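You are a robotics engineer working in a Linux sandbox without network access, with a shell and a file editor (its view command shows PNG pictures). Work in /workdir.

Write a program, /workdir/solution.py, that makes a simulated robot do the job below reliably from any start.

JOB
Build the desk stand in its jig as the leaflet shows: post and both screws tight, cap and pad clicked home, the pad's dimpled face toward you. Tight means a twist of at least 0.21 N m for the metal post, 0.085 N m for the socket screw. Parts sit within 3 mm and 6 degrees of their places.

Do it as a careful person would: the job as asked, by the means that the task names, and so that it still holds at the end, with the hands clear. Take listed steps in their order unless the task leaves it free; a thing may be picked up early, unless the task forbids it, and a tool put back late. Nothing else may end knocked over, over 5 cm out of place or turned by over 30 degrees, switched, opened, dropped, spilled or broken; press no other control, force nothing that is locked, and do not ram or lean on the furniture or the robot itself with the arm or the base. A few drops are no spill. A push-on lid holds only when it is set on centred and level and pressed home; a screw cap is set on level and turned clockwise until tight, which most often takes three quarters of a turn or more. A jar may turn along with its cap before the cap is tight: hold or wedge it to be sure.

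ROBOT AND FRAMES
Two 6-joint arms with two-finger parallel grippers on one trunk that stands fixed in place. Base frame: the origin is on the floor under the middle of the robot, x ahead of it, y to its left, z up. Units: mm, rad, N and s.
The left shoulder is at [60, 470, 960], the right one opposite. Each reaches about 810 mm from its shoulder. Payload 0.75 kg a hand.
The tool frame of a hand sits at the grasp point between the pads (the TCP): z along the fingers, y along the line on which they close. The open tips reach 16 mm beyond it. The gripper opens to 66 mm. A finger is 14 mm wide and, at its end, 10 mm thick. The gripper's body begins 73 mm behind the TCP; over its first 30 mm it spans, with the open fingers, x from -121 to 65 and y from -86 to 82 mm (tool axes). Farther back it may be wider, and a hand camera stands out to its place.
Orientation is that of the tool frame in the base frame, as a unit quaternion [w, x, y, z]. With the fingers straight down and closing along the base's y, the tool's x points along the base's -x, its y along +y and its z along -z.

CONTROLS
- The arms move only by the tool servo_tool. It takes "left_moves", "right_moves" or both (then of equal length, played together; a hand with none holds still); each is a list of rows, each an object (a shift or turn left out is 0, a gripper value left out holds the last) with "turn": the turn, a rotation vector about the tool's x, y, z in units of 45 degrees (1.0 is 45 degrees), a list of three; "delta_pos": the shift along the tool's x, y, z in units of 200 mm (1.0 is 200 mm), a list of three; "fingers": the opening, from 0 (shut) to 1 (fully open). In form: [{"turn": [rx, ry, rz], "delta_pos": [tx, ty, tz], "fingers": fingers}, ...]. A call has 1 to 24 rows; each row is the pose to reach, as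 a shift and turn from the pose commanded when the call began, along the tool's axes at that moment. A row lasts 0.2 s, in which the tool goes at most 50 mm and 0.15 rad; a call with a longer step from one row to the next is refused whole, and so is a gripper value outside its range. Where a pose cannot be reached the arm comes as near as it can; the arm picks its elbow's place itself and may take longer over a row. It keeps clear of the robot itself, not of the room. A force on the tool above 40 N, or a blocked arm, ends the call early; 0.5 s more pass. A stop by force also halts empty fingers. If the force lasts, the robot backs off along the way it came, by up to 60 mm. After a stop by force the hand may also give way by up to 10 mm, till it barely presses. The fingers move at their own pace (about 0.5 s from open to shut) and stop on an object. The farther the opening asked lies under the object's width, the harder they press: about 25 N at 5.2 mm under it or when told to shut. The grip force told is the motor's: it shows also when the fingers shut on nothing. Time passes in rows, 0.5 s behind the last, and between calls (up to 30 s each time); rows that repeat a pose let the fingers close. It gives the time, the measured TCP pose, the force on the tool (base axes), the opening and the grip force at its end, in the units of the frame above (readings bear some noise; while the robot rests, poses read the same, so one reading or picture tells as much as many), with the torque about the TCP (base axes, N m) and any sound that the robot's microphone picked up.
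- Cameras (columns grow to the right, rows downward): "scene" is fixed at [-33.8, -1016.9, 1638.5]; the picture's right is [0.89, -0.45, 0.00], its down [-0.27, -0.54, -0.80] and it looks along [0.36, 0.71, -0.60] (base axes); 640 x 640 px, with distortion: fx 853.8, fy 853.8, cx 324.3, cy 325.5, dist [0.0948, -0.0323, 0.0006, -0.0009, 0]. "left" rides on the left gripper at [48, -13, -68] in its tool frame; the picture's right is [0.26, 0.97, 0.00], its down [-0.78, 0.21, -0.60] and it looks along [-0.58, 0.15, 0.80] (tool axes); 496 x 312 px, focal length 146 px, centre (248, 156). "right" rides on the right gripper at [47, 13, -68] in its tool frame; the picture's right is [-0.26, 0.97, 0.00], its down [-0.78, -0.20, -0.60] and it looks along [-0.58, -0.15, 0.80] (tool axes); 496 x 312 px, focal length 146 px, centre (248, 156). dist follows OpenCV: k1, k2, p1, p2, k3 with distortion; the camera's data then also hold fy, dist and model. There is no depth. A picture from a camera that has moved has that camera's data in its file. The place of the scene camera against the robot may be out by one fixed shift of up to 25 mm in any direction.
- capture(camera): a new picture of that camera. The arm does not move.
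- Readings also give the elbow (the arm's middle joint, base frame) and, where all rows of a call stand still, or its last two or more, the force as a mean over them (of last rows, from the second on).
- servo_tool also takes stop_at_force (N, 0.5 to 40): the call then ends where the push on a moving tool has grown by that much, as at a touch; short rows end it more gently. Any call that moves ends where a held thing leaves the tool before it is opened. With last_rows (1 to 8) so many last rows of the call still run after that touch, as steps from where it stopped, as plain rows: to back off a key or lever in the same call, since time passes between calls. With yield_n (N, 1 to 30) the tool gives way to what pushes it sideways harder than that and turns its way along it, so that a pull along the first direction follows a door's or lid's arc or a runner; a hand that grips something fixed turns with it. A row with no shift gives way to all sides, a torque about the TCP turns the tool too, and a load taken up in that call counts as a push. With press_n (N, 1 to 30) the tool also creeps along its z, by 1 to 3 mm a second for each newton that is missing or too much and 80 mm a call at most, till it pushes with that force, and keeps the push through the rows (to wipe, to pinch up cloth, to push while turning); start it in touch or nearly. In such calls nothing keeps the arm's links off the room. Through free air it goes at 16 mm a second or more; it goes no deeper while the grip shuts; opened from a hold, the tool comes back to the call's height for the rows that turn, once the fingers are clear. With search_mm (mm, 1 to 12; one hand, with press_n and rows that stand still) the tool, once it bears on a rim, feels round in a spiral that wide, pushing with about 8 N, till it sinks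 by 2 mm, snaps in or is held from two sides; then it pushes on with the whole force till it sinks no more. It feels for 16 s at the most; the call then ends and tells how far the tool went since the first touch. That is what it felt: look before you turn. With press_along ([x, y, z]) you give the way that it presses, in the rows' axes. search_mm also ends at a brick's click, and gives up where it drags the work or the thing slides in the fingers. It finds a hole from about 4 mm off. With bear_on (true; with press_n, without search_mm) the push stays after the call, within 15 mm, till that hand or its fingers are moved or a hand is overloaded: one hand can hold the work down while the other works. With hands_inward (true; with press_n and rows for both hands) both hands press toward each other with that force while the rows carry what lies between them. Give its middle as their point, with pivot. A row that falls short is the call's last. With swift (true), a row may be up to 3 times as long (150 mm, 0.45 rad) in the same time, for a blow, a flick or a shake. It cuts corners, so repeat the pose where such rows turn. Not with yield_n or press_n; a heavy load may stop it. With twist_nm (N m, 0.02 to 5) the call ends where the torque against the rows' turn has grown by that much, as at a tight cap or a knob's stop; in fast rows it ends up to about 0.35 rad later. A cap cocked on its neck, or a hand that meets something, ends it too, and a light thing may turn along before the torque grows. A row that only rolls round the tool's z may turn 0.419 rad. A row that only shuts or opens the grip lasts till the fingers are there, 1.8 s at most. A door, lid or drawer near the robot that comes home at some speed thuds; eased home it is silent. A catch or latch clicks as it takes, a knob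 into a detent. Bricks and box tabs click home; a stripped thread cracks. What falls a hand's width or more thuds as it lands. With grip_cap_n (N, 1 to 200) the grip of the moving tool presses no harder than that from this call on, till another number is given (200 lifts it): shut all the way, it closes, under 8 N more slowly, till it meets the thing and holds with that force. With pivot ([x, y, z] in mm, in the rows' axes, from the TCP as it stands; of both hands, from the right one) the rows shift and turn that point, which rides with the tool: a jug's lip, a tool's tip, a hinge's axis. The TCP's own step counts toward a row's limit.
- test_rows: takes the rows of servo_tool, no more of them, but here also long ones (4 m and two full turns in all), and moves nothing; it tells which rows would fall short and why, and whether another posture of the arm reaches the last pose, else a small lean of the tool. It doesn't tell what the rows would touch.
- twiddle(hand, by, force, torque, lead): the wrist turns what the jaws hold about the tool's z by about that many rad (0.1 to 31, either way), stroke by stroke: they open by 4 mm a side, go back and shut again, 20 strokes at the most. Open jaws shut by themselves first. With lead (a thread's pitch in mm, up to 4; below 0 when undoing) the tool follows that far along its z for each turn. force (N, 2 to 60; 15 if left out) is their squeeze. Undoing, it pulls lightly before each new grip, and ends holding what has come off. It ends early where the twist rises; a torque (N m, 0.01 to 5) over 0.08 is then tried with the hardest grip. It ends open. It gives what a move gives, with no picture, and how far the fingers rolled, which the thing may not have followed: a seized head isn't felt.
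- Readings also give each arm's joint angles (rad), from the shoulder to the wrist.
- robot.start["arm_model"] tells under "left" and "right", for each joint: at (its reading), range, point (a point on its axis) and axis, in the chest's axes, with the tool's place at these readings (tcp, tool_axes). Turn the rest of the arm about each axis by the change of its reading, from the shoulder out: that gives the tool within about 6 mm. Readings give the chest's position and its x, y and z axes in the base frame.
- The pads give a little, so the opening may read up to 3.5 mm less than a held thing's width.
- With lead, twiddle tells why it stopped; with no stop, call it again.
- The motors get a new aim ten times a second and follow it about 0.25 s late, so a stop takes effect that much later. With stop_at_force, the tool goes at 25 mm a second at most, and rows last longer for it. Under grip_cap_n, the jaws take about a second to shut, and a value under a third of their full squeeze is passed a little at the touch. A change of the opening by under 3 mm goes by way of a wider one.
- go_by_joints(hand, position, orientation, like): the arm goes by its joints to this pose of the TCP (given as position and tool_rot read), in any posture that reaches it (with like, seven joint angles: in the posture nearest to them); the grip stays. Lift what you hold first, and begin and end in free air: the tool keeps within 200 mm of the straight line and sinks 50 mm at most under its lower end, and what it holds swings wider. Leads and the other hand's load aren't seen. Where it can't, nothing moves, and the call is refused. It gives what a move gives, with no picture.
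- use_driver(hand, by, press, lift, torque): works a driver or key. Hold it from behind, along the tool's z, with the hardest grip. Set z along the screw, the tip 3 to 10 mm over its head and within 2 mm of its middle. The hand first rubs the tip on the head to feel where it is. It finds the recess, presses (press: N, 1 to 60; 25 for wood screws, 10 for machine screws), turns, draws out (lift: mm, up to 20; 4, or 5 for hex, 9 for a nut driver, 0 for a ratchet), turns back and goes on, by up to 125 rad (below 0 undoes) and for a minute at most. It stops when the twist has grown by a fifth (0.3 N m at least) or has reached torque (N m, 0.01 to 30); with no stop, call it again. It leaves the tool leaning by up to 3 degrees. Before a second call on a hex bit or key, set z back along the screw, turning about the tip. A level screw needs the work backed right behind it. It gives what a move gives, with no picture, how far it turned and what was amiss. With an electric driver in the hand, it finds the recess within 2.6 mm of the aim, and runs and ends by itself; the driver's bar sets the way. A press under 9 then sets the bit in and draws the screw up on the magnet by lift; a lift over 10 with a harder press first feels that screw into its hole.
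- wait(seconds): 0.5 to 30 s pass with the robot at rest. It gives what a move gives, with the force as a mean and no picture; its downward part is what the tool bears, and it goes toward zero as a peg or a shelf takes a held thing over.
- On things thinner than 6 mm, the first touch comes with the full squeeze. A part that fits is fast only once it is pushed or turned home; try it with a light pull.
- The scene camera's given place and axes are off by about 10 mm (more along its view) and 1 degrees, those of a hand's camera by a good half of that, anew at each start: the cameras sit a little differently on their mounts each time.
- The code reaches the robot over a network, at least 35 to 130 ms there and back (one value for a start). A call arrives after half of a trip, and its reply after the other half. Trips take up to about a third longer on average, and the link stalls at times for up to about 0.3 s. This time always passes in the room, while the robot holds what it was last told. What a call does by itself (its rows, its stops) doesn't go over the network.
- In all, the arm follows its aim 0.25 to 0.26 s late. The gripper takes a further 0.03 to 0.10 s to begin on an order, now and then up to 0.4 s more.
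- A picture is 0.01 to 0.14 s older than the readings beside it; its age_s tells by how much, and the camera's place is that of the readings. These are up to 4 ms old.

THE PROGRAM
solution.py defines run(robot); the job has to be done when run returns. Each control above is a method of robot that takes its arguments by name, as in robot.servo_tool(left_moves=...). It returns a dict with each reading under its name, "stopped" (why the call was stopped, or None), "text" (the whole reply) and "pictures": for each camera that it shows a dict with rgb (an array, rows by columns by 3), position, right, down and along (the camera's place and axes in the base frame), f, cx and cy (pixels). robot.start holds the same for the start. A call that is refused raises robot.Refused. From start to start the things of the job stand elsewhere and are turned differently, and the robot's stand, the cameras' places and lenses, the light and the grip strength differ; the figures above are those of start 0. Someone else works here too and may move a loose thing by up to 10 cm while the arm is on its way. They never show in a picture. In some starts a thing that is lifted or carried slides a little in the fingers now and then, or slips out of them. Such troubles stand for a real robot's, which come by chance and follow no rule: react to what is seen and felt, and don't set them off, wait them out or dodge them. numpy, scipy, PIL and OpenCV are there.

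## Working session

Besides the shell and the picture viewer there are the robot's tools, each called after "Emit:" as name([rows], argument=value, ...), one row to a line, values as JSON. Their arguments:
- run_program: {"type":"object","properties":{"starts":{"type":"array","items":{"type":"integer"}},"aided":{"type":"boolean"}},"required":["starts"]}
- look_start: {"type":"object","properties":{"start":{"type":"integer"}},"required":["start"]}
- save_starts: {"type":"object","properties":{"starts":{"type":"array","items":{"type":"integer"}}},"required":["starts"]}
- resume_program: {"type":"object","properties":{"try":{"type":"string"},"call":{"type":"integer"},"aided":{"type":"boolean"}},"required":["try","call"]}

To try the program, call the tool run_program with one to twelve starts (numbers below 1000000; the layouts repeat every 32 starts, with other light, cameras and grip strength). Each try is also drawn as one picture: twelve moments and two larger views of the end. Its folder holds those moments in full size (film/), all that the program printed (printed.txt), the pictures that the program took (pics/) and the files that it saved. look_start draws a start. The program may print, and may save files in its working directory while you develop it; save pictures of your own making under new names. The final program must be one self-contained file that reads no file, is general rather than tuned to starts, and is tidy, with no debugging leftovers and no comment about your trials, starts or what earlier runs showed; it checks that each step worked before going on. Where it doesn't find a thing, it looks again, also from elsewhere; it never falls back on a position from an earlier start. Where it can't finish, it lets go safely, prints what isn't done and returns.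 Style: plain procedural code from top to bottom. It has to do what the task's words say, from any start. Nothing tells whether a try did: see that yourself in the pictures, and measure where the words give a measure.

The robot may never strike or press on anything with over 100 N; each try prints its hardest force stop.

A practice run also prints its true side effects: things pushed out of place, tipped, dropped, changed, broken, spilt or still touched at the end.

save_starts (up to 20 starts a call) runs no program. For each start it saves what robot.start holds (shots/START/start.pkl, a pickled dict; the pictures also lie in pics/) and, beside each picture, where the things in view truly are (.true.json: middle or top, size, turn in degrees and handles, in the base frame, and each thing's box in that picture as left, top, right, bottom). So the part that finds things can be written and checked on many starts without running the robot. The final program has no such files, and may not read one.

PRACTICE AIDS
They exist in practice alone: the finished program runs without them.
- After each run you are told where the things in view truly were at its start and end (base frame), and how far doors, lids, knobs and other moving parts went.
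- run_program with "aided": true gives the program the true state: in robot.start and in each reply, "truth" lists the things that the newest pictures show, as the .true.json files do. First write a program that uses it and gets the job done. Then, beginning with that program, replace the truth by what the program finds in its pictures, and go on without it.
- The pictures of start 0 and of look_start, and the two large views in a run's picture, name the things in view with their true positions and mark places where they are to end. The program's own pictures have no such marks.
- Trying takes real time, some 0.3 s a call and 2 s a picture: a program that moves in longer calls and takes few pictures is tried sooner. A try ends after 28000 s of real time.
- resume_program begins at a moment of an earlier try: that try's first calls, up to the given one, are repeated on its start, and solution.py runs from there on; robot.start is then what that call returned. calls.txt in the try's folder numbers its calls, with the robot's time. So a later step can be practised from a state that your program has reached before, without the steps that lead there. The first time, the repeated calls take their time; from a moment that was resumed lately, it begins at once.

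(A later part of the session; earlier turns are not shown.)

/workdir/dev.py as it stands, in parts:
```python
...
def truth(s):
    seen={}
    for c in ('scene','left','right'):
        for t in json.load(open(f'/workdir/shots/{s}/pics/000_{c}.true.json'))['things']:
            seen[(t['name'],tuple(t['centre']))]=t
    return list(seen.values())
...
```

```bash
cd /workdir; cat src/p4_motion.py src/p5_finding.py
```

```text
# ---------------------------------------------------------------- moving

REACH = 594.
OVER_LOOSE = TABLE + 130
PINCH = np.array([3., 0., 10.])
FINGER_POINTS = np.vstack([np.linspace(a, b, 6) for a, b in (
    ((9, 0, 16.5), (22, 7, -55)), ((-2, 0, 16.5), (-23, 6, -46)), ((9, 6, 16.5), (19, 24, -28)), ((-2, 6, 16.5), (-19, 24, -28)),
    ((20, 30, -36), (22, 45, -60)), ((-20, 30, -36), (-22, 45, -60)))])
BODY_POINTS = np.array([(x, y, z) for xs, ys, zs in (
    ((-20, 20), np.linspace(-86, 86, 9), (-73, -103)), ((42, 65), (-26, 0, 26), (-62, -90)),
    ((-45, -70, -95, -121), (-26, 0, 26), (-82, -130)), ((-36, 0, 36), (-36, 0, 36), (-130, -165, -200, -235)))
    for x in xs for y in ys for z in zs], float)
ARM_MARGINS = np.r_[np.zeros(2 * len(FINGER_POINTS)), np.full(len(BODY_POINTS), 6), np.full(8, 42)]


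def order(control, **arguments):
    return take_reply(getattr(state['robot'], control)(**arguments))


def tool_pose(point, heading, tilt=0.):
    """The tool pinching at a point, its camera looking along a heading, its fingers tilted that way."""
    return frame(rot_z(heading) @ rot_y(-tilt) @ DOWN, point) @ frame(p=-PINCH)


def raised(T, height):
    return frame(T[:3, :3], T[:3, 3] + height * UP)


def within_reach(hand, T):
    """The pose, drawn toward the shoulder at its own height as far as the arm needs."""
    T = T.copy()
    while stretch(hand, T) > REACH:
        inward = (SHOULDER[hand] - T[:3, 3] + WRIST * T[:3, 2])[:2]
        T[:2, 3] += 2 * inward / np.linalg.norm(inward)
    return T


def read_pose(hand, T=None):
    """The pose that is read now, or that will be read when the tool truly is at T."""
    if T is None:
        return chain(hand, state['joints'][hand])[0]
    q = joints_for(hand, T)
    return chain(hand, q - error_basis(hand, q) @ state['errors'][hand][:-6])[0]


def leg(hand, start, end, pace):
    """Poses along a straight line, turning as the joints would, a row apart."""
    q0, q1 = joints_for(hand, start), joints_for(hand, end)
    count = max(1, int(np.ceil(np.linalg.norm(end[:3, 3] - start[:3, 3]) / pace)))
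    while True:
        poses = [start] + [frame(chain(hand, q0 + s * (q1 - q0))[0][:3, :3], start[:3, 3] + s * (end[:3, 3] - start[:3, 3]))
                           for s in np.arange(1, count + 1) / count]
        if max(np.linalg.norm(to_twist(invert(a) @ b)[3:]) for a, b in zip(poses, poses[1:])) < .14:
            return poses[1:]
        count += 1


def as_row(shift):
    twist = to_twist(shift)
    return {'delta_pos': (twist[:3] / 200).tolist(), 'turn': (twist[3:] / (45 * DEG)).tolist()}


def move(hand, *goals, pace=45., gap=None, **options):
    """Takes the tool through true poses along straight lines."""
    poses = [read_pose(hand)]
    for goal in goals:
        poses += leg(hand, poses[-1], read_pose(hand, goal), pace)
    while len(poses) > 1:
        rows = [as_row(invert(poses[0]) @ pose) for pose in poses[1:21]]
        if gap is not None:
            rows[0]['fingers'] = gap / OPENING
        reply = order('servo_tool', **{hand + '_moves': rows}, **options)
        if reply['stopped']:
            break
        poses = poses[len(rows):]
    return reply


def settle(hand, goal, side=.8, height=1.5, tries=5):
    """Repeats a short move until the fingertips are at the goal."""
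    for _ in range(tries):
        miss = apply(goal, PINCH) - apply(pose_of(hand), PINCH)
        if np.hypot(*miss[:2]) < side and abs(miss[2]) < height:
            return True
        if move(hand, goal, pace=20)['stopped']:
            break
    return False


def set_gap(hand, gap, **options):
    return order('servo_tool', **{hand + '_moves': [{'fingers': gap / OPENING}] * 2}, **options)


def held_by(hand):
    return next((name for name, thing in things.items() if thing['on'] == hand), None)


def arm_points(hand, T, gap):
    """Points on the fingers, the gripper and the forearm."""
    elbow, wrist = chain(hand, joints_for(hand, T))[2][2:4]
    fingers = [finger_points(FINGER_POINTS, side, gap) for side in (-1, 1)]
    return np.vstack([apply(T, np.vstack(fingers + [BODY_POINTS])), np.linspace(wrist, elbow, 8)])


def room_round(points, but=()):
    """How far points stay from the known things."""
    room = np.full(points.shape[:-1], FREE)
    for name in things:
        if name not in but:
            local, (middle, radius) = apply(invert(pose_of(name)), points), BALL[kind_of(name)]
            near = np.linalg.norm(local - middle, axis=-1) < radius + 60
            room[near] = np.minimum(room[near], clearance(SHAPES[kind_of(name)], local[near]))
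    return room


def arm_room(hand, poses, gap, but=()):
    """For each pose, the room that is left between the arm and the things or the table."""
    points = np.array([arm_points(hand, T, gap) for T in poses])
    room = np.minimum(room_round(points, but), points[..., 2] - TABLE + 4)
    return (room - ARM_MARGINS).min(1)


def joints_allow(hand, T):
    q = joints_for(hand, T)
    return stretch(hand, T) <= REACH and (q > JOINT_LOW).all() and (q < JOINT_HIGH).all()


def travel(hand, goal, gap=None):
    """Goes up, across as low as is clear of everything, and down to the goal."""
    start, load = pose_of(hand), held_by(hand)
    hanging = np.array([[0., 0., 17.]])
    if load:
        hanging = np.vstack([hanging, apply(things[load]['pose'], edge_points(SHAPES[kind_of(load)], FREE * UP, 8.)[0])])
    lowest = [apply(T, hanging)[:, 2].min() for T in (start, goal)]
    far = np.linalg.norm(goal[:2, 3] - start[:2, 3]) > 40 or np.trace(goal[:3, :3].T @ start[:3, :3]) < 2.9
    for level in np.arange(OVER_LOOSE if far else min(lowest), 1100, 20):
        over = [within_reach(hand, raised(T, max(0, level - low))) for T, low in zip((start, goal), lowest)]
        path = over[:1] + leg(hand, *over, 20)
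        if (arm_room(hand, path, max(gap or 0, gap_of(hand)), [load]).min() > 6 * far
                and room_round(np.array([apply(T, hanging) for T in path]), [load]).min() > 6 + 8 * far):
            break
    return move(hand, *over, goal, gap=gap)


def park(hand):
    rest = tool_pose((270, -SIDE[hand] * 470, 1040), 0)
    if np.linalg.norm(pose_of(hand)[:3, 3] - rest[:3, 3]) > 60:
        travel(hand, rest)


# ---------------------------------------------------------------- finding

CELL = 2.
BENCH = (230, 790, -610, 450)
ANY_WAY = np.arange(0, 360, 7.5) * DEG
ACROSS = np.arange(-130, -49, 2.) * DEG
# How the tones (mat, dark, darker than all round, and a constant) speak for a thing: on its top and round its foot.
TONES = dict.fromkeys(('foot', 'dome', 'sleeve', 'collar', 'cap', 'holder', 'pad'), ((0, 1, 0, 0), (0, -1, 0, 0)))
TONES.update(dict.fromkeys(FIXTURES + ('leaflet',), ((-1, -1, 0, 1), (1, 0, 0, -1))))
TONES.update(dict.fromkeys(('post', 'weight', 'nylon', 'cup'), ((-1, -1, 0, 1), (0, -1, 0, 0))))
TONES.update(arm=((-1, 0, 0, 1), (1, 0, 0, -1)), screw=((0, 0, 2, 0), (0, -1, -2, 0)))


def recall(view):
    """Sets the arm's readings back to those of an earlier view and gives the camera's pose."""
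    set_joints(view['hand'], view['joints'])
    return locate_camera(view['hand'])[0]


def plan_view(views, height, box, blur):
    """The views' edges, as doubled angles, and their colour, laid on a level plane and averaged."""
    xs, ys = np.arange(box[0], box[1], CELL), np.arange(box[2], box[3], CELL)
    grid = np.dstack([*np.meshgrid(xs, ys, indexing='ij'), np.full((len(xs), len(ys)), height)]).astype(np.float32)
    edges, tones, cover = 0, 0, 1e-3
    for view in views:
        camera = view['camera']
        rows, columns = np.nonzero(view['edges'].any(2))
        double = view['edges'][rows, columns] @ [1, 1j]
        angle = np.angle(double) / 2
        ends = []
        for shift in (0, 1):
            pixels = np.c_[columns - shift * np.sin(angle), rows + shift * np.cos(angle)]
            rays = np.c_[(pixels - view['centre']) / view['f'], np.ones(len(rows))] @ camera[:3, :3].T
            ends.append((camera[:2, 3] + rays[:, :2] * (camera[2, 3] - height) / np.maximum(-rays[:, 2:], .05)) @ [1, 1j])
        way = ends[1] - ends[0]
        i, j = ((ends[0].real - box[0]) / CELL).round().astype(int), ((ends[0].imag - box[2]) / CELL).round().astype(int)
        on = (i >= 0) & (i < len(xs)) & (j >= 0) & (j < len(ys))
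        marks = (abs(double) * way ** 2 / (abs(way) * CELL + 1e-9))[on]
        laid = np.dstack([np.bincount((i * len(ys) + j)[on], part, grid.size // 3).reshape(grid.shape[:2])
                          for part in (marks.real, marks.imag)]).astype(np.float32)
        ahead = apply(invert(camera).astype(np.float32), grid)
        shown = cv2.remap(view['tones'], *project(view, ahead).astype(np.float32).transpose(2, 0, 1), cv2.INTER_LINEAR)
        weight = shown[..., 3:] * (np.clip((camera[2, 3] - height) / np.linalg.norm(ahead, axis=2), 0, 1) ** 4)[..., None]
        edges, tones, cover = edges + weight * widened(laid, blur / CELL), tones + weight * shown[..., :3], cover + weight
    return (edges / (cover + .1)).astype(np.float32), (tones / cover).astype(np.float32)


def template(kind):
    """What a kind of thing shows in plan views: level edges with their weights, points on its top, points round its foot."""
    solids, (middle, radius) = SHAPES[kind], BALL[kind]
    points, ways = edge_points(solids, (0, 0, FREE), max(2., radius / 9))
    points, ways = points[ways[:, 2] == 0], ways[ways[:, 2] == 0] @ [1, 1j, 0]
    eyes = [np.array([150 * np.cos(a), 150 * np.sin(a), 300]) for a in np.arange(6) * 60 * DEG]
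    weights = np.mean([~hidden(solids, points, eye, -.15) for eye in eyes], axis=0) ** 2
    span = np.linspace(-radius - 7, radius + 7, 41)
    floor = np.c_[np.repeat(span, 41) + middle[0], np.tile(span, 41) + middle[1], np.zeros(41 * 41)]
    tops = np.vstack([floor[clearance([s], floor + (s[4] - 1.2) * UP) < -1] + s[4] * UP for s in solids if s[8]])
    tops = tops[~hidden(solids, tops, FREE * UP, -.15)]
    away = clearance([s[:3] + (-FREE, FREE) + s[5:] for s in solids], floor)
    around = floor[(away > 3) & (away < 5 + radius / 12)]
    keep = weights > .1
    return points[keep], ways[keep], weights[keep] / weights[keep].sum(), tops[::len(tops) // 25 + 1], around[::len(around) // 25 + 1]


def sightings(kind, plans, box, yaws, base=TABLE, count=4):
    """The free places in a box where a kind of thing fits the plan views best: (merit, pose)."""
    points, ways, weights, tops, around = template(kind)
    border = int(2 * BALL[kind][1] / CELL) + 8
    shape = plans(base)[0].shape[:2]
    padded = {}

    def add(merit, points, yaw, layer, shares):
        cells = (points @ rot_z(yaw).T / CELL).round().astype(int) + border
        for (i, j, _), height, share in zip(cells, base + np.round(points[:, 2] / 3) * 3, np.broadcast_to(shares, len(points))):
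            if (height, layer) not in padded:
                edges, tones = plans(height)
                image = edges[..., layer] if layer < 2 else tones @ np.float32(TONES[kind][layer - 2][:3]) + TONES[kind][layer - 2][3]
                padded[height, layer] = cv2.copyMakeBorder(np.ascontiguousarray(image), *[border] * 4, cv2.BORDER_CONSTANT)
            cv2.scaleAdd(padded[height, layer][i:i + shape[0], j:j + shape[1]], share, merit, merit)

    best, best_yaw = np.full(shape, -1, np.float32), np.zeros(shape)
    for yaw in yaws:
        merit = np.zeros(shape, np.float32)
        double = weights * (ways * np.exp(1j * yaw)) ** 2
        add(merit, points, yaw, 0, double.real)
        add(merit, points, yaw, 1, double.imag)
        add(merit, tops, yaw, 2, .3 / len(tops))
        add(merit, around, yaw, 3, .3 / len(around))
        best_yaw[merit > best] = yaw
        best = np.maximum(best, merit)
    found = []
    for _ in range(150):
        i, j = np.unravel_index(best.argmax(), shape)
        pose = at(box[0] + i * CELL, box[2] + j * CELL, base, best_yaw[i, j])
        if abs(ground(pose[:3, 3]) - base) < 4 and room_for(kind, pose) > -2:
            found.append((best[i, j], pose))
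        cv2.circle(best, (int(j), int(i)), 5, -1, -1)
        if len(found) == count:
            break
    return found


def ground(point):
    """The height of the table or of the plate that lies at a point."""
    for name in FIXTURES:
        plate = SHAPES[name][0]
        if name in things and clearance([plate], apply(invert(pose_of(name)), point) * [1, 1, 0]) <= 0:
            return TABLE + plate[4]
    return TABLE


def room_for(kind, pose, but=()):
    """How far the side of a thing at a pose stays from the known things."""
    points = edge_points([s[:8] + (True,) for s in SHAPES[kind]], (0, 0, FREE), 4.)[0]
    points = apply(pose, np.c_[points[:, :2], np.maximum(points[:, 2], 2.5 if kind in FIXTURES else 9)])
    return min([FREE] + [clearance(SHAPES[kind_of(name)], apply(invert(pose_of(name)), points)).min()
                         for name in things if name not in but])
```

```bash
cd /workdir; cat src/p6_handling.py solution.py tracer.py hooks.py dbg.py dev.py show.py calls.py build.py
```

```text
# ---------------------------------------------------------------- handling

# Where a part may be pinched: along it, above its foot, its width there, whether only straight across, the grip's cost.
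GRIPS = {
    'foot': [(0, 23, 15.6, False, 0)],
    'weight': [(0, 4.5, 56, False, 0)],
    'dome': [(0, 32, 39, False, 0)],
    'post': [(0, 70, 32, False, 0), (0, 98, 21.2, False, 1)],
    'sleeve': [(0, 66, 40, False, 0)],
    'collar': [(0, 10, 42, False, 0)],
    'cap': [(0, 9, 39.2, False, 0)],
    'nylon': [(0, 3.5, 24, False, 0)],
    'arm': [(28, 9, 17.5, True, 0), (0, 9, 24, False, 2)],
    'cup': [(0, 5.5, 22, False, 0)],
    'screw': [(0, 19, 9.6, False, 0)],
    'holder': [(0, 9, 24, False, 0), (34, 20, 17.5, True, 0)],
    'pad': [(0, 105, 8, True, 0)],
}
# Where each part ends: on what, where on it, how far above that its way is free, and where it begins to fit closely.
SEATS = {
    'foot': ('jig', at(z=8), 5, 5),
    'weight1': ('foot', at(z=2.5), 50, 32),
    'weight2': ('foot', at(z=8.5), 44, 26),
    'dome': ('foot', at(z=2.5), 50, 10),
    'post': ('foot', at(z=35.5), 17, 17),
    'sleeve': ('post', at(), 111, 81),
    'collar': ('post', at(z=81), 30, 30),
    'cap': ('post', at(z=100), 11, 11),
    'nylon1': ('collar', at(50, 0, 12), 19, 19),
    'arm': ('collar', at(50, 0, 14), 17, 17),
    'cup1': ('collar', at(50, 0, 26), 5, 5),
    'nylon2': ('arm', at(89, 0, 12), 20, 20),
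    'screw1': ('collar', at(50, 0, 19.5), 12, 12),
    'holder': ('arm', at(89, 0, 14), 18, 18),
    'cup2': ('arm', at(89, 0, 26), 6, 6),
    'screw2': ('arm', at(89, 0, 20), 12, 12),
    'pad': ('holder', at(34, 0, 14), 18, 18),
}
HEADINGS = np.arange(0, 360, 15) * DEG
TILTS = np.array([0, 6, 12, 18, 24, 30, 36, 42, 48, -12, -24]) * DEG


def upright(T):
    return at(*T[:3, 3], yaw_of(T))


def seat_of(name):
    """Where a part is to end, turned as the jig is."""
    base, place = SEATS[name][:2]
    return at(*(pose_of(base) @ place)[:3, 3], yaw_of(pose_of('jig')))


def wide_for(width):
    return min(OPENING, width + 18)


def efforts(hand, name, poses, gap, lift):
    """What it costs to have the hand at each pose and to come down to it from higher up; FREE where it can't."""
    costs = np.full(len(poses), FREE)
    able = [i for i, T in enumerate(poses) if joints_allow(hand, T) and joints_allow(hand, raised(T, lift))]
    if able:
        room = arm_room(hand, [poses[i] for i in able], gap, [name])
        for i, spare in zip(able, room):
            q = joints_for(hand, poses[i])
            if spare > 0:
                costs[i] = (q[5] / 2.2) ** 2 + (q[3] / .8) ** 2 + 6 / (spare + 1) + max(0, stretch(hand, poses[i]) - 570) / 20
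    return costs


def plan(name, target, lift, hands=HANDS, tilts=TILTS):
    """The best hand and grip for taking a part from where it is to a target pose."""
    kind, start = kind_of(name), upright(pose_of(name))
    best = {'cost': FREE}
    for hand in hands:
        for along, height, width, across, cost in GRIPS[kind]:
            headings = np.array([0, np.pi]) if across else HEADINGS
            for tilt in tilts:
                grips = [tool_pose((along, 0, height), heading, tilt) for heading in headings]
                own = np.array([clearance(SHAPES[kind], np.vstack([apply(grip, finger_points(FINGER_POINTS, side, width + 4))
                                                                   for side in (-1, 1)])).min() for grip in grips])
                taking = efforts(hand, name, [start @ grip for grip in grips], wide_for(width), 30) + FREE * (own < 0)
                if taking.min() >= FREE:
                    continue
                giving = efforts(hand, name, [target @ grip for grip in grips], width + 6, lift)
                i, j = (taking.argmin(), giving.argmin()) if kind in ROUND else [(taking + giving).argmin()] * 2
                total = taking[i] + giving[j] + cost + (tilt / .3) ** 2
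                if total < best['cost']:
                    best = {'cost': total, 'hand': hand, 'grip': grips[i], 'width': width, 'turn': headings[j] - headings[i]}
    return best if best['cost'] < FREE else None


def pick(name, way):
    hand, kind = way['hand'], kind_of(name)
    top = max(s[4] for s in SHAPES[kind])

    def grip(height=0.):
        return within_reach(hand, raised(upright(pose_of(name)) @ way['grip'], height))

    clear = top - apply(way['grip'], PINCH)[2] + 7
    park(OTHER[hand])
    travel(hand, grip(clear + 30), gap=wide_for(way['width']))
    if things[name]['on'] is None:
        loosen(name, spread(2.5, .1, .1, 0 if kind in ROUND else 2))
    look(hand, name)
    move(hand, grip(clear + 8), pace=20)
    settle(hand, grip(clear + 6), 1.5, 5)
    look(hand, name)
    move(hand, grip(2), pace=10)
    settle(hand, grip(), 1.2, 1.)
    look(hand, name)
    settle(hand, grip(), 1.2, 1.)
    set_gap(hand, 0)
    hand_over(name, hand)
    spot = invert(things[name]['pose']) @ frame(p=PINCH)
    loosen(name, np.array([.7, 2, .4, 2 * DEG, 1.5 * DEG, 2 * DEG]), spot)
    axis = at(*apply(way['grip'], PINCH))
    pin(name, axis @ frame(way['grip'][:3, :3]), hand, frame(p=PINCH), np.array([FREE, .2, FREE, .7 * DEG, FREE, FREE]))
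    look(hand, name)
    move(hand, within_reach(hand, raised(pose_of(hand), 25)), pace=10)
    loosen(name, np.array([.4, .1, .4, .5 * DEG, 2 * DEG, .5 * DEG]), spot)
    look(hand, name)


def tool_for(name, hand, target):
    """The tool's pose that brings the held part to a target; a round part keeps the turn that it has."""
    if kind_of(name) in ROUND:
        target = at(*target[:3, 3], state['turn'])
    return target @ invert(things[name]['pose'])


def bring(name, way):
    hand = way['hand']
    _, _, free, close = SEATS[name]
    state['turn'] = yaw_of(seat_of(name)) + way['turn']

    def goal(height):
        return tool_for(name, hand, raised(seat_of(name), height))

    travel(hand, within_reach(hand, goal(free + 25)))
    loosen(name, np.array([.4, .1, .4, .5 * DEG, 2 * DEG, .5 * DEG]), invert(things[name]['pose']) @ frame(p=PINCH))
    look(hand, name)
    move(hand, goal(free + 10), pace=10)
    look(hand, name)
    if free > close:
        settle(hand, goal(free + 7), 1.5, 5)
    move(hand, goal(close + 6), pace=10)
    look(hand, name)
    settle(hand, goal(close + 4), .7, 2.5)
    look(hand, name)
    settle(hand, goal(close + 3), .7, 2.5)


def press(hand, force, **options):
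    along = (read_pose(hand)[:3, :3].T @ (read_pose(hand)[:3, :3] @ pose_of(hand)[:3, :3].T @ -UP)).tolist()
    return order('servo_tool', **{hand + '_moves': [{}] * options.pop('rows', 8)}, press_n=force, press_along=along, **options)


def above_seat(name):
    return (pose_of(name) - seat_of(name))[:3, 3]


def let_go(name, way):
    hand = way['hand']
    base, place = SEATS[name][:2]
    set_gap(hand, min(OPENING, way['width'] + 8))
    turn = yaw_of(invert(pose_of(base)) @ pose_of(name)) if kind_of(name) in ROUND else 0
    put(name, base, place @ at(yaw=turn), spread(.5, 1.5, .5, 0 if kind_of(name) in ROUND else 2))
    move(hand, within_reach(hand, raised(pose_of(hand), 35)), pace=12)
    look(hand, name)
    state['built'].append(name)


import sys,os; os.environ['OPENBLAS_NUM_THREADS']='1'; sys.path.insert(0,'/workdir')
import main as M, hooks, pickle
from main import *
import tracer as tr
from main import *
say=tr.say
def run(robot):
    begin(hooks.Recorder(robot)); tr.VERB['move']=True
    for h in HANDS: seat_camera(view_from(h,robot.start['pictures'][h]))
    th=pickle.load(open('/workdir/c3w.pkl','rb'))[0]
    for n in ['jig']+list(th):
        v=th[n]
        if n!='pad': put(n,None,at(v[0],v[1],TABLE,v[2]*DEG),spread(1,.1,.1,0 if kind_of(n) in ROUND else 1))
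    put('pad','rack',at(0,0,9),spread(1.5,.3,1,1.5))
    for i in (0,1):
        put('weight%d'%(i+1),'tray',at(-47.5+95*i,0,16),spread(.6,.2,.1,0)); put('nylon%d'%(i+1),'board',at(BOARD_POSTS[i],0,16),spread(.4,.2,.1,0)); put('cup%d'%(i+1),'board',at(BOARD_POSTS[i+2],0,16),spread(.5,.2,.1,0))
    tr.VERB['look']=False
    for hand,L in (('right',[(340,-120,30,0),(440,-130,-10,15),(440,-350,20,15)]),('left',[(340,-30,0,0),(340,60,-30,0),(440,130,10,15)])):
        park(OTHER[hand])
        for x,y,h,t in L:
            move(hand,within_reach(hand,tool_pose((x,y,965),h*DEG,t*DEG))); look(hand,'jig',*things)
    tr.VERB['look']=True; tr.save('survey')
    for name in ('foot','weight2','weight1'):
        if name=='weight2':
            things['weight1'],things['weight2']=things['weight1'],things['weight2']
        name={'weight2':'weight1','weight1':'weight2'}.get(name,name)
        way=plan(name,seat_of(name),SEATS[name][2]+10); h=way['hand']
        say(name,h,'cost %.1f'%way['cost'],'tilt',round(np.arccos(-way['grip'][2,2])/DEG))
        pick(name,way); tr.shot(name); say('gap',gap_of(h),state['reply'][h+'_gripper_force'],pose_of(name)[:3,3].round(1),tr.told(kind_of(name)))
        bring(name,way); tr.shot(name); say(pose_of(name)[:3,3].round(1),tr.told(kind_of(name))); tr.save(name+'_hover')
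        press(h,5,search_mm=4); look(h,name); tr.shot(name)
        let_go(name,way); tr.shot(name); say('end',pose_of(name)[:3,3].round(1),tr.told(kind_of(name))); tr.save(name)
"""dev only: tracing and checkpoints"""
import os,pickle,cv2,numpy as np,main as M,hooks,dbg
from main import *
VERB={'look':True,'move':False}
def n(): return state['robot'].n
def say(*a): print(f"[{n()}]",*a,flush=True)
_snap,_look,_order,_settle=M.snapshot,M.look,M.order,M.settle
last={}
def snapshot(hand):
    last['view']=_snap(hand); return last['view']
def look(hand,*names,**k):
    s=_look(hand,*names,**k)
    if VERB['look']:
        t=' '.join(f"{a}:{b:.2f}" for a,b in s.items() if b is not None and (a in names or b<.3))
        x=held_by(hand)
        if x:
            T=things[x]['pose']; t+=f" inhand {T[:3,3].round(1)} ax {(T[:2,2]/DEG).round(1)}"
            if x in SEATS and SEATS[x][0] in things and np.linalg.norm(above_seat(x)[:2])<20: t+=f" off {above_seat(x).round(1)}"
        say('look',hand[0],t)
    return s
def order(control,**k):
    r=_order(control,**k)
    if r['stopped'] or control!='servo_tool' or 'press_n' in k or 'sound' in r['text'] or 'microphone' in r['text']:
        h=k.get('hand') or ('left' if 'left_moves' in k else 'right')
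        txt=[l for l in r['text'].split('\n') if l.strip() and not l.startswith(('left_','right_','time','chest'))]
        x=held_by(h)
        say(control,{a:b for a,b in k.items() if 'moves' not in a and a not in('press_along','hand')},'|',' '.join(txt)[:400],'| F',r[h+'_force'],'gap',r[h+'_finger_gap'],above_seat(x).round(1) if x in SEATS and SEATS[x][0] in things else pose_of(h)[:3,3].round(1))
    return r
def settle(hand,goal,*a,**k):
    n0=n(); r=_settle(hand,goal,*a,**k)
    if VERB['move'] or not r: say('settle',r,n()-n0,(apply(pose_of(hand),PINCH)-apply(goal,PINCH)).round(1))
    return r
M.snapshot,M.look,M.order,M.settle=snapshot,look,order,settle
def save(tag):
    pickle.dump(({k:v for k,v in state.items() if k!='robot'},dict(things),n()),open(f'ck_{tag}.pkl','wb')); say('CK',tag)
def restore(robot,path):
    s,t,k=pickle.load(open(path,'rb')); state.clear(); state.update(s); things.clear(); things.update(t)
    state['robot']=hooks.Recorder(robot,k) if not isinstance(robot,hooks.Replay) else robot
def shot(tag,crop=(130,0,370,190)):
    cv2.imwrite(f'o_{n():03d}_{tag}.png',dbg.overlay(last['view'],crop=crop,S=3)[...,::-1])
def told(kind):
    return [(P[:3,3].round(1).tolist(),round(yaw_of(P)/DEG),t) for k,P,t in dbg.true_poses(state['robot'].truth or []) if k==kind]
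"""dev only: records calls, replays them offline"""
import pickle, os, json, cv2, numpy as np
from PIL import Image
class Refused(Exception): pass
class Recorder:
    def __init__(s,robot,first=0):
        s.robot=robot; s.start=robot.start; s.Refused=robot.Refused; s.n=first; s.file=open('log.pkl','wb'); s.truth=robot.start.get('truth')
        s.dump('start',{},robot.start)
    def dump(s,name,k,r):
        if r is not None:
            r=dict(r)
            if r.get('pictures') and name!='start': r['pictures']={c:dict(p,rgb=None,png=cv2.imencode('.png',p['rgb'],[cv2.IMWRITE_PNG_COMPRESSION,1])[1]) for c,p in r['pictures'].items()}
        pickle.dump((s.n,name,k,r),s.file); s.file.flush()
    def __getattr__(s,name):
        def call(**k):
            s.n+=1
            try: r=getattr(s.robot,name)(**k)
            except s.Refused as e:
                s.dump(name,k,{'refused':str(e)}); raise
            if r.get('truth'): s.truth=r['truth']
            s.dump(name,k,r); return r
        return call
def read_log(folder):
    out=[]
    with open(folder+'/log.pkl','rb') as f:
        while True:
            try: out.append(pickle.load(f))
            except EOFError: return out
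def with_rgb(folder,n,r):
    r=dict(r)
    if r.get('pictures'):
        r['pictures']={c:(p if p['rgb'] is not None else dict(p,rgb=cv2.imdecode(p['png'],1))) for c,p in r['pictures'].items()}
    return r
class Diverged(BaseException): pass
class Replay:
    Refused=Refused
    def __init__(s,folder,after=None):
        s.folder=folder; s.log=read_log(folder); s.start=s.log[0][3]; s.i=0; s.n=s.log[0][0]; s.truth=s.start.get('truth')
        if after is not None: s.i=[l[0] for l in s.log].index(after); s.n=after
    def __getattr__(s,name):
        def call(**k):
            s.i+=1
            if s.i>=len(s.log) or s.log[s.i][1]!=name: raise Diverged(s.n)
            s.n,_,_,r=s.log[s.i]
            if 'refused' in r: raise Refused(r['refused'])
            if r.get('truth'): s.truth=r['truth']
            return with_rgb(s.folder,s.n,r)
        return call
import numpy as np, cv2, pickle, copy, time
import main as M
from main import *
from dev import sheet, truth, load
np.set_printoptions(suppress=True,precision=2,linewidth=170)
OFF={'foot plate':('foot',(0,6,-26)),'base dome':('dome',(0,0,-16.5)),'grip sleeve':('sleeve',(0,0,-40)),'metal post':('post',(0,0,-55.5)),'arm collar':('collar',(-20.5,0,-15.25)),'swivel arm':('arm',(-44.5,0,-16)),'pad holder':('holder',(-17,0,-16)),'post cap':('cap',(0,0,-7.5)),'sample charging pad':('pad',(0,0,-61.5)),'steel weight':('weight',(0,0,-3)),'nylon washer':('nylon',(0,0,-1)),'brass cup washer':('cup',(0,0,-2.75)),'socket screw':('screw',(0,0,-9))}
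def true_poses(T):
    out=[]
    for t in T:
        if t['name'] in OFF:
            k,o=OFF[t['name']]; P=at(*t['centre'],t['yaw']*DEG)@at(*o); P[2,3]=t['foot_top_z'][0]; out.append((k,P,t['tilt']))
    return out
def overlay(view,names=None,S=3,crop=None,extra=()):
    im=cv2.resize((255*(view['rgb']/255)**.7).astype(np.uint8),None,fx=S,fy=S,interpolation=cv2.INTER_CUBIC)
    cam=locate_camera(view['hand'])[0]
    for n,T in [(n,pose_of(n)) for n in (names or list(things)) if n in things]+list(extra):
        P=visible_edges(view,cam,n,T)[0]
        for u in (project(view,apply(invert(cam)@T,P))+.5)*S-.5: cv2.circle(im,(int(u[0]*8),int(u[1]*8)),7,(255,0,0),-1,cv2.LINE_AA,3)
    c,_=cv2.findContours((~view['free']).astype(np.uint8),cv2.RETR_LIST,cv2.CHAIN_APPROX_NONE)
    for k in c: cv2.polylines(im,[k*S+S//2],True,(0,80,255),1)
    return im if crop is None else im[crop[1]*S:crop[3]*S,crop[0]*S:crop[2]*S]
class Fake:
    def __init__(s,start): s.start=start
import numpy as np, cv2, json, pickle
from PIL import Image
from scipy.spatial.transform import Rotation as Rot
def load(s): return pickle.load(open(f'/workdir/shots/{s}/start.pkl','rb'))
def truth(s):
    seen={}
    for c in ('scene','left','right'):
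        for t in json.load(open(f'/workdir/shots/{s}/pics/000_{c}.true.json'))['things']:
            seen[(t['name'],tuple(t['centre']))]=t
    return list(seen.values())
def ray(p,u,v):
    K=np.array([[p['f'],0,p['cx']],[0,p.get('fy',p['f']),p['cy']],[0,0,1.]])
    x=cv2.undistortPoints(np.array([[[u,v]]],float),K,np.array(p.get('dist',[0,0,0,0,0.]),float))[0,0]
    return np.array(p['right'])*x[0]+np.array(p['down'])*x[1]+np.array(p['along'])
def hit(p,u,v,z):
    d=ray(p,u,v); o=np.array(p['position']); return o+d*(z-o[2])/d[2]
def pic(path):
    p=json.load(open(path.replace('.png','.json')))
    for k in ('position','right','down','along'): p[k]=np.array(p[k])
    p['rgb']=np.array(Image.open(path).convert('RGB')); return p
def sheet(ims,cols,out,scale=1,labels=None):
    ims=[np.array(Image.open(i).convert('RGB')) if isinstance(i,str) else i for i in ims]
    ims=[cv2.resize(i,None,fx=scale,fy=scale,interpolation=cv2.INTER_CUBIC if scale>=1 else cv2.INTER_AREA) for i in ims]
    h=max(i.shape[0] for i in ims); w=max(i.shape[1] for i in ims)
    rows=-(-len(ims)//cols); W=np.zeros((rows*h,cols*w,3),np.uint8)
    for k,i in enumerate(ims):
        if i.ndim==2: i=np.dstack([i]*3)
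        W[k//cols*h:k//cols*h+i.shape[0],k%cols*w:k%cols*w+i.shape[1]]=i
        if labels: cv2.putText(W,str(labels[k]),(k%cols*w+4,k//cols*h+16),0,0.55,(255,60,60),2)
    Image.fromarray(W).save(out)
import sys,glob
from dev import sheet
f=sorted(glob.glob(sys.argv[1]+'/o_*.png'),key=lambda s:int(s.split('/o_')[1].split('_')[0])); a=int(sys.argv[2]) if len(sys.argv)>2 else 0; b=int(sys.argv[3]) if len(sys.argv)>3 else 99
f=f[a:b]; sheet(f,4 if len(f)>6 else min(3,len(f)),'v/a.png',scale=.55 if len(f)>6 else .7,labels=[x.split('o_')[-1][:-4] for x in f])
import sys,hooks,numpy as np
from main import *
np.set_printoptions(suppress=True,precision=1,linewidth=200)
for n,name,k,r in hooks.read_log(sys.argv[1]):
    if int(sys.argv[2])<=n<=int(sys.argv[3]) and name not in('capture','start'):
        h=k.get('hand') or ('left' if 'left_moves' in k else 'right'); rows=k.get(h+'_moves',[{}]); w,x,y,z=r[h+'_tool_rot']; R=Rotation.from_quat([x,y,z,w]).as_matrix()
        print(n,r['time'],name[:5],h[0],len(rows),R@np.array(rows[-1].get('delta_pos',[0,0,0]))*200,'->',r[h+'_position'],(R[:2,2]/DEG),'F',r[h+'_force'],'gap',r[h+'_finger_gap'],r[h+'_gripper_force'],r['stopped'] or '')
import glob,sys
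src=''.join(open(f).read() for f in sorted(glob.glob('/workdir/src/p*.py')))
open('/workdir/main.py','w').write(src.rstrip()+'\n')
```

```bash
cd /workdir; cat t2.py t3.py t4.py; cat runs/008_start0/solution.py; ls runs; ls runs/010_start0
```

```text
from dbg import *
import hooks,sys,functools
def survey_views(s):
    f=f'runs/008_start{s}'; L=hooks.read_log(f); st=L[0][3]; begin(Fake(st))
    for h in HANDS: seat_camera(view_from(h,st['pictures'][h]))
    V=[]
    for n,name,k,r in L[1:]:
        if name=='capture': V.append(view_from(k['camera'],hooks.with_rgb(f,n,r)['pictures'][k['camera']]))
        else: take_reply(r)
    return V
if __name__=='__main__':
  ims=[]
  for s in map(int,sys.argv[1:]):
    V=survey_views(s); t=time.time()
    for i in (2,3,4,5,13,14,15):
        v=V[i]; v['camera']=recall(v); box=(230,620,-400,220)
        c=sightings('jig',functools.cache(lambda h:plan_view([v],h,box,5)),box,ACROSS[::2],count=3)
        o=[]
        for m,T in c:
            put('jig',None,T,spread(20,.1,.1,5)); cam,cJ=locate_camera(v['hand']); J=adjoint(invert(T))@(locate('jig')[1]-cJ)
            f=match(v,cam,'jig',T,J@state['cov']@J.T)
            o.append('%.2f (%d %d %d) '%(m,T[0,3],T[1,3],yaw_of(T)/DEG)+('%.2f/%d'%(f['support'],f['size']) if f else '-'))
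        print(s,i,' | '.join(o))
    print(time.time()-t)
from t2 import *
def find_jig(V):
    best=(0,None,None)
    for v in (V[2],V[3],V[13],V[14]):
        v['camera']=recall(v); box=(230,620,-400,220)
        m,T=sightings('jig',functools.cache(lambda h:plan_view([v],h,box,5)),box,ACROSS[::2],count=1)[0]
        best=max(best,(m,T,v),key=lambda b:b[0])
    put('jig',None,best[1],spread(20,.1,.1,5))
    for v in sorted(V,key=lambda v:np.linalg.norm(recall(v)[:2,3]-recall(best[2])[:2,3])):
        recall(v); f=track(v,'jig',.35)
def plans(V,box,blur):
    for v in V: v['camera']=recall(v)
    return functools.cache(lambda h:plan_view(V,h,box,blur))
if __name__=='__main__':
  for s in map(int,sys.argv[1:]):
    V=survey_views(s); t=time.time(); find_jig(V); TP=true_poses(truth(s)); print(s,'jig',pose_of('jig')[:2,3],round(yaw_of(pose_of('jig'))/DEG),round(time.time()-t,1),end=' ')
    P=plans(V,BENCH,2.5)
    for k in ('tray','board','rack'):
        c=sightings(k,P,BENCH,ACROSS,count=6); m,T=c[0]; put(k,None,T,spread(4,.1,.1,2)); print(k,T[:2,3],round(yaw_of(T)/DEG),'%.2f'%m,'%.2f'%max([a for a,b in c if np.linalg.norm(b[:2,3]-T[:2,3])>25]+[0]),end=' ')
    for v in V:
        recall(v)
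        for k in things: track(v,k,.35)
    print(round(time.time()-t,1)); P=plans(V,BENCH,2)
    o=[]
    put('pad','rack',at(0,0,9),spread(1.5,.3,1,1.5))
    for i in (0,1):
        put('weight%d'%(i+1),'tray',at(-47.5+95*i,0,16),spread(.6,.2,.1,0)); put('nylon%d'%(i+1),'board',at(BOARD_POSTS[i],0,16),spread(.4,.2,.1,0)); put('cup%d'%(i+1),'board',at(BOARD_POSTS[i+2],0,16),spread(.5,.2,.1,0))
    for k in ('dome','foot','sleeve','post','collar','cap','arm','holder'):
        c=sightings(k,P,BENCH,[0] if k in ROUND else ANY_WAY,count=5); m,T=c[0]; tr=[p for kk,p,_ in TP if kk==k]
        put(k,None,T,spread(3,.1,.1,0 if k in ROUND else 6))
        o.append(k+' %d/%d'%(100*m,100*max([a for a,b in c if np.linalg.norm(b[:2,3]-T[:2,3])>15]+[0]))+(' (%d,%d)'%(np.linalg.norm(T[:2,3]-tr[0][:2,3]),0 if k in ROUND else wrap(yaw_of(T)-yaw_of(tr[0]))/DEG) if tr else ''))
    print('   ',' '.join(o),round(time.time()-t,1))
    for v in V:
        recall(v)
        for k in things: track(v,k,.3)
    P=plans(V,BENCH,1.6)
    c=sorted(sightings('screw',P,BENCH,[0],count=4)+sightings('screw',P,BENCH,[0],758,count=3),key=lambda c:-c[0])
    print('    screws',[(int(100*m),*map(int,T[:3,3])) for m,T in c[:5]],[p[:2,3] for k,p,_ in TP if k=='screw'],round(time.time()-t,1))
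    tn=P(759)[1]; im=(255*np.dstack([tn[...,1],tn[...,0]*.6,tn[...,2]])).astype(np.uint8)[::-1,::-1]
    cv2.imwrite(f'v/tone{s}.png',im[...,::-1])
from dbg import *
import hooks
f='runs/009_start1'; L=hooks.read_log(f); st=L[0][3]; begin(Fake(st))
for h in HANDS: seat_camera(view_from(h,st['pictures'][h]))
ims=[]
for n,name,k,r in L[1:]:
    if name!='capture': take_reply(r)
    elif k['camera']=='left':
        v=view_from('left',hooks.with_rgb(f,n,r)['pictures']['left']); cam=recall(v); T=invert(cam)@pose_of('right'); S=2
        im=cv2.resize((255*(v['rgb']/255)**.55).astype(np.uint8),None,fx=S,fy=S,interpolation=cv2.INTER_CUBIC)
        ax=min((0,1),key=lambda a:abs(invert(T)[a,3]))
        def ln(a,b,c): u=project(v,apply(T,np.array([a,b],float)))*S; cv2.line(im,tuple(u[0].astype(int)),tuple(u[1].astype(int)),c,1)
        e=np.eye(3)[ax]
        for a in range(-120,121,40): ln(a*e+[0,0,0],a*e+[0,0,-240],(255,0,0) if a>=0 else (0,0,255))
        for z in range(0,-241,-40): ln(-120*e+[0,0,z],120*e+[0,0,z],(255,160,0))
        ims.append(im[0:430,230:730])
sheet(ims,3,'v/a.png')
import sys,os; os.environ['OPENBLAS_NUM_THREADS']='1'; sys.path.insert(0,'/workdir')
from main import *
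import hooks
def run(robot):
    begin(hooks.Recorder(robot))
    park('left')
    for hand in ('right','left'):
        s=-SIDE[hand]
        L={'right':[(340,-430,0,0),(340,-240,-20,0),(340,-120,30,0),(340,0,0,0),(440,-10,35,15),(440,-130,-10,15),(440,-280,20,15),(440,-450,-20,15),(550,-450,0,30),(540,-280,-15,30),(520,-130,20,30)],
           'left':[(340,340,0,0),(340,190,20,0),(340,60,-30,0),(340,-30,0,0),(440,0,-35,15),(440,130,10,15),(440,320,-10,15),(550,330,0,30),(540,180,15,30),(520,50,-20,30)]}[hand]
        for x,y,h,t in L:
            r=move(hand,within_reach(hand,tool_pose((x,y,975),h*DEG,t*DEG)))
            if r['stopped']: print(hand,x,y,r['stopped'])
            robot=state['robot']; robot.capture(camera=hand)
        park(hand)
003_start5
004_start0
005_start0
006_start0
007_start0
008_start0
008_start1
008_start10
008_start11
008_start2
008_start3
008_start4
008_start5
008_start6
008_start7
008_start8
008_start9
009_start1
010_start0
calls.txt
ck_foot.pkl
ck_foot_hover.pkl
ck_survey.pkl
film
film.png
log.pkl
o_032_foot.png
o_040_foot.png
o_042_foot.png
o_045_foot.png
pics
printed.txt
solution.py
```

View /workdir/start0/pics/000_scene.png

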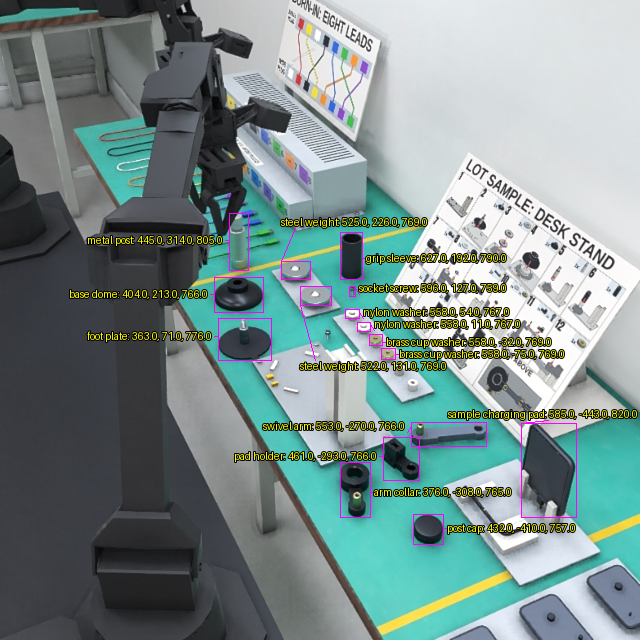

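```bash
cd /workdir; python -c "
from dev import *
for t in truth(0): print({k:v for k,v in t.items() if k not in ('box',)})
"; cat runs/010_start0/printed.txt | tail -40; ls v pics start0/pics
```

```text
{'name': 'foot plate', 'centre': [363.0, 71.0, 776.0], 'size': [90.0, 102.0, 52.0], 'yaw': 0.0, 'tilt': 0, 'foot_top_z': [750.0, 802.0]}
{'name': 'steel weight', 'centre': [525.0, 226.0, 769.0], 'size': [56.0, 56.0, 6.0], 'yaw': -91.0, 'tilt': 0, 'foot_top_z': [766.0, 772.0]}
{'name': 'steel weight', 'centre': [522.0, 131.0, 769.0], 'size': [56.0, 56.0, 6.0], 'yaw': -91.0, 'tilt': 0, 'foot_top_z': [766.0, 772.0]}
{'name': 'base dome', 'centre': [404.0, 213.0, 766.0], 'size': [90.0, 90.0, 33.0], 'yaw': 24.0, 'tilt': 0, 'foot_top_z': [750.0, 783.0]}
{'name': 'grip sleeve', 'centre': [627.0, 192.0, 790.0], 'size': [40.0, 40.0, 80.0], 'yaw': 33.0, 'tilt': 0, 'foot_top_z': [750.0, 830.0]}
{'name': 'arm collar', 'centre': [376.0, -308.0, 765.0], 'size': [83.0, 42.0, 30.0], 'yaw': -114.0, 'tilt': 0, 'foot_top_z': [750.0, 781.0]}
{'name': 'swivel arm', 'centre': [553.0, -270.0, 766.0], 'size': [113.0, 24.0, 32.0], 'yaw': 162.0, 'tilt': 0, 'foot_top_z': [750.0, 782.0]}
{'name': 'pad holder', 'centre': [461.0, -293.0, 766.0], 'size': [58.0, 24.0, 32.0], 'yaw': 103.0, 'tilt': 0, 'foot_top_z': [750.0, 782.0]}
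{'name': 'nylon washer', 'centre': [558.0, 54.0, 767.0], 'size': [24.0, 24.0, 2.0], 'yaw': -90.0, 'tilt': 0, 'foot_top_z': [766.0, 768.0]}
{'name': 'brass cup washer', 'centre': [558.0, -32.0, 769.0], 'size': [22.0, 22.0, 6.0], 'yaw': -90.0, 'tilt': 0, 'foot_top_z': [766.0, 771.0]}
{'name': 'nylon washer', 'centre': [558.0, 11.0, 767.0], 'size': [24.0, 24.0, 2.0], 'yaw': -90.0, 'tilt': 0, 'foot_top_z': [766.0, 768.0]}
{'name': 'brass cup washer', 'centre': [558.0, -75.0, 769.0], 'size': [22.0, 22.0, 6.0], 'yaw': -90.0, 'tilt': 0, 'foot_top_z': [766.0, 771.0]}
{'name': 'metal post', 'centre': [445.0, 314.0, 805.0], 'size': [32.0, 32.0, 111.0], 'yaw': 137.0, 'tilt': 0, 'foot_top_z': [750.0, 861.0]}
{'name': 'post cap', 'centre': [432.0, -410.0, 757.0], 'size': [39.0, 39.0, 15.0], 'yaw': -170.0, 'tilt': 0, 'foot_top_z': [750.0, 765.0]}
{'name': 'sample charging pad', 'centre': [585.0, -443.0, 820.0], 'size': [86.0, 8.0, 123.0], 'yaw': -91.0, 'tilt': 0, 'foot_top_z': [759.0, 882.0]}
{'name': 'socket screw', 'centre': [596.0, 127.0, 759.0], 'size': [10.0, 10.0, 18.0], 'yaw': -139.0, 'tilt': 0, 'foot_top_z': [750.0, 768.0]}
[14] CK survey
[14] foot right cost 2.4 tilt 12
[17] look r foot:0.69
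[22] settle True 4 [0.5 0.3 0.1]
[23] look r foot:0.68
[27] settle True 3 [ 0.6 -0.7  0.4]
[28] look r foot:0.57
[28] settle True 0 [ 0.   0.4 -0.2]
[30] look r foot:0.59 inhand [ 7.8 -0.1 32.6] ax [-11.5   0.1]
[32] look r foot:0.57 inhand [ 7.9 -0.  32.4] ax [-11.4  -0. ]
[32] gap 14.8 25.3 [356.2  75.8 756.4] [([355.9, 78.0, 756.0], 1, 1)]
[34] look r foot:0.67 inhand [ 7.9 -0.  32.4] ax [-11.6   0.1] off [ 5.7  1.3 51.8]
[36] look r foot:0.66 inhand [ 7.9 -0.1 32.3] ax [-11.7   0.2] off [ 0.7  1.1 14.7]
[38] look r foot:0.64 inhand [ 8.  -0.1 32.3] ax [-11.7   0.2] off [-0.3  0.9  9.8]
[39] settle True 1 [-0.  -0.2 -0.5]
[40] look r foot:0.64 inhand [ 8.  -0.1 32.3] ax [-11.7   0.3] off [-0.2 -0.4  7.9]
[40] settle True 0 [-0.1 -0.2 -0.1]
[40] [414.5 -45.7 765.8] [([414.0, -45.0, 766.0], -90, 0)]
[40] CK foot_hover
[41] servo_tool {'press_n': 5, 'search_mm': 4} | right joints allow a turn about the tool's z of: [1.745, -4.363] the right tool went since the first touch: [0.1, -1.5, -0.2] | F [7.4, 10.7, 8.3] gap 14.8 [ 1.2 -1.1  0.1]
[42] look r foot:0.54 inhand [ 8.  -0.1 32.3] ax [-11.7   0.4] off [ 0.9 -1.  -0.2]
[45] look r foot:0.20
[45] end [414.7 -45.3 758. ] [([411.0, -56.4, 750.0], -94, 20)]
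[45] CK foot
Traceback (most recent call last):
  File "solution.py", line 27, in run
    way=plan(name,seat_of(name),SEATS[name][2]+10); h=way['hand']
                                                      ~~~^^^^^^^^
TypeError: 'NoneType' object is not subscriptable
pics:

start0/pics:
000_left.json
000_left.png
000_right.json
000_right.png
000_scene.json
000_scene.png

v:
a.png
b.png
leaf0.png
parts0.png
scenes.png
tone0.png
tone1.png
tone10.png
tone11.png
tone2.png
tone3.png
tone4.png
tone5.png
tone6.png
tone7.png
tone8.png
tone9.png
```

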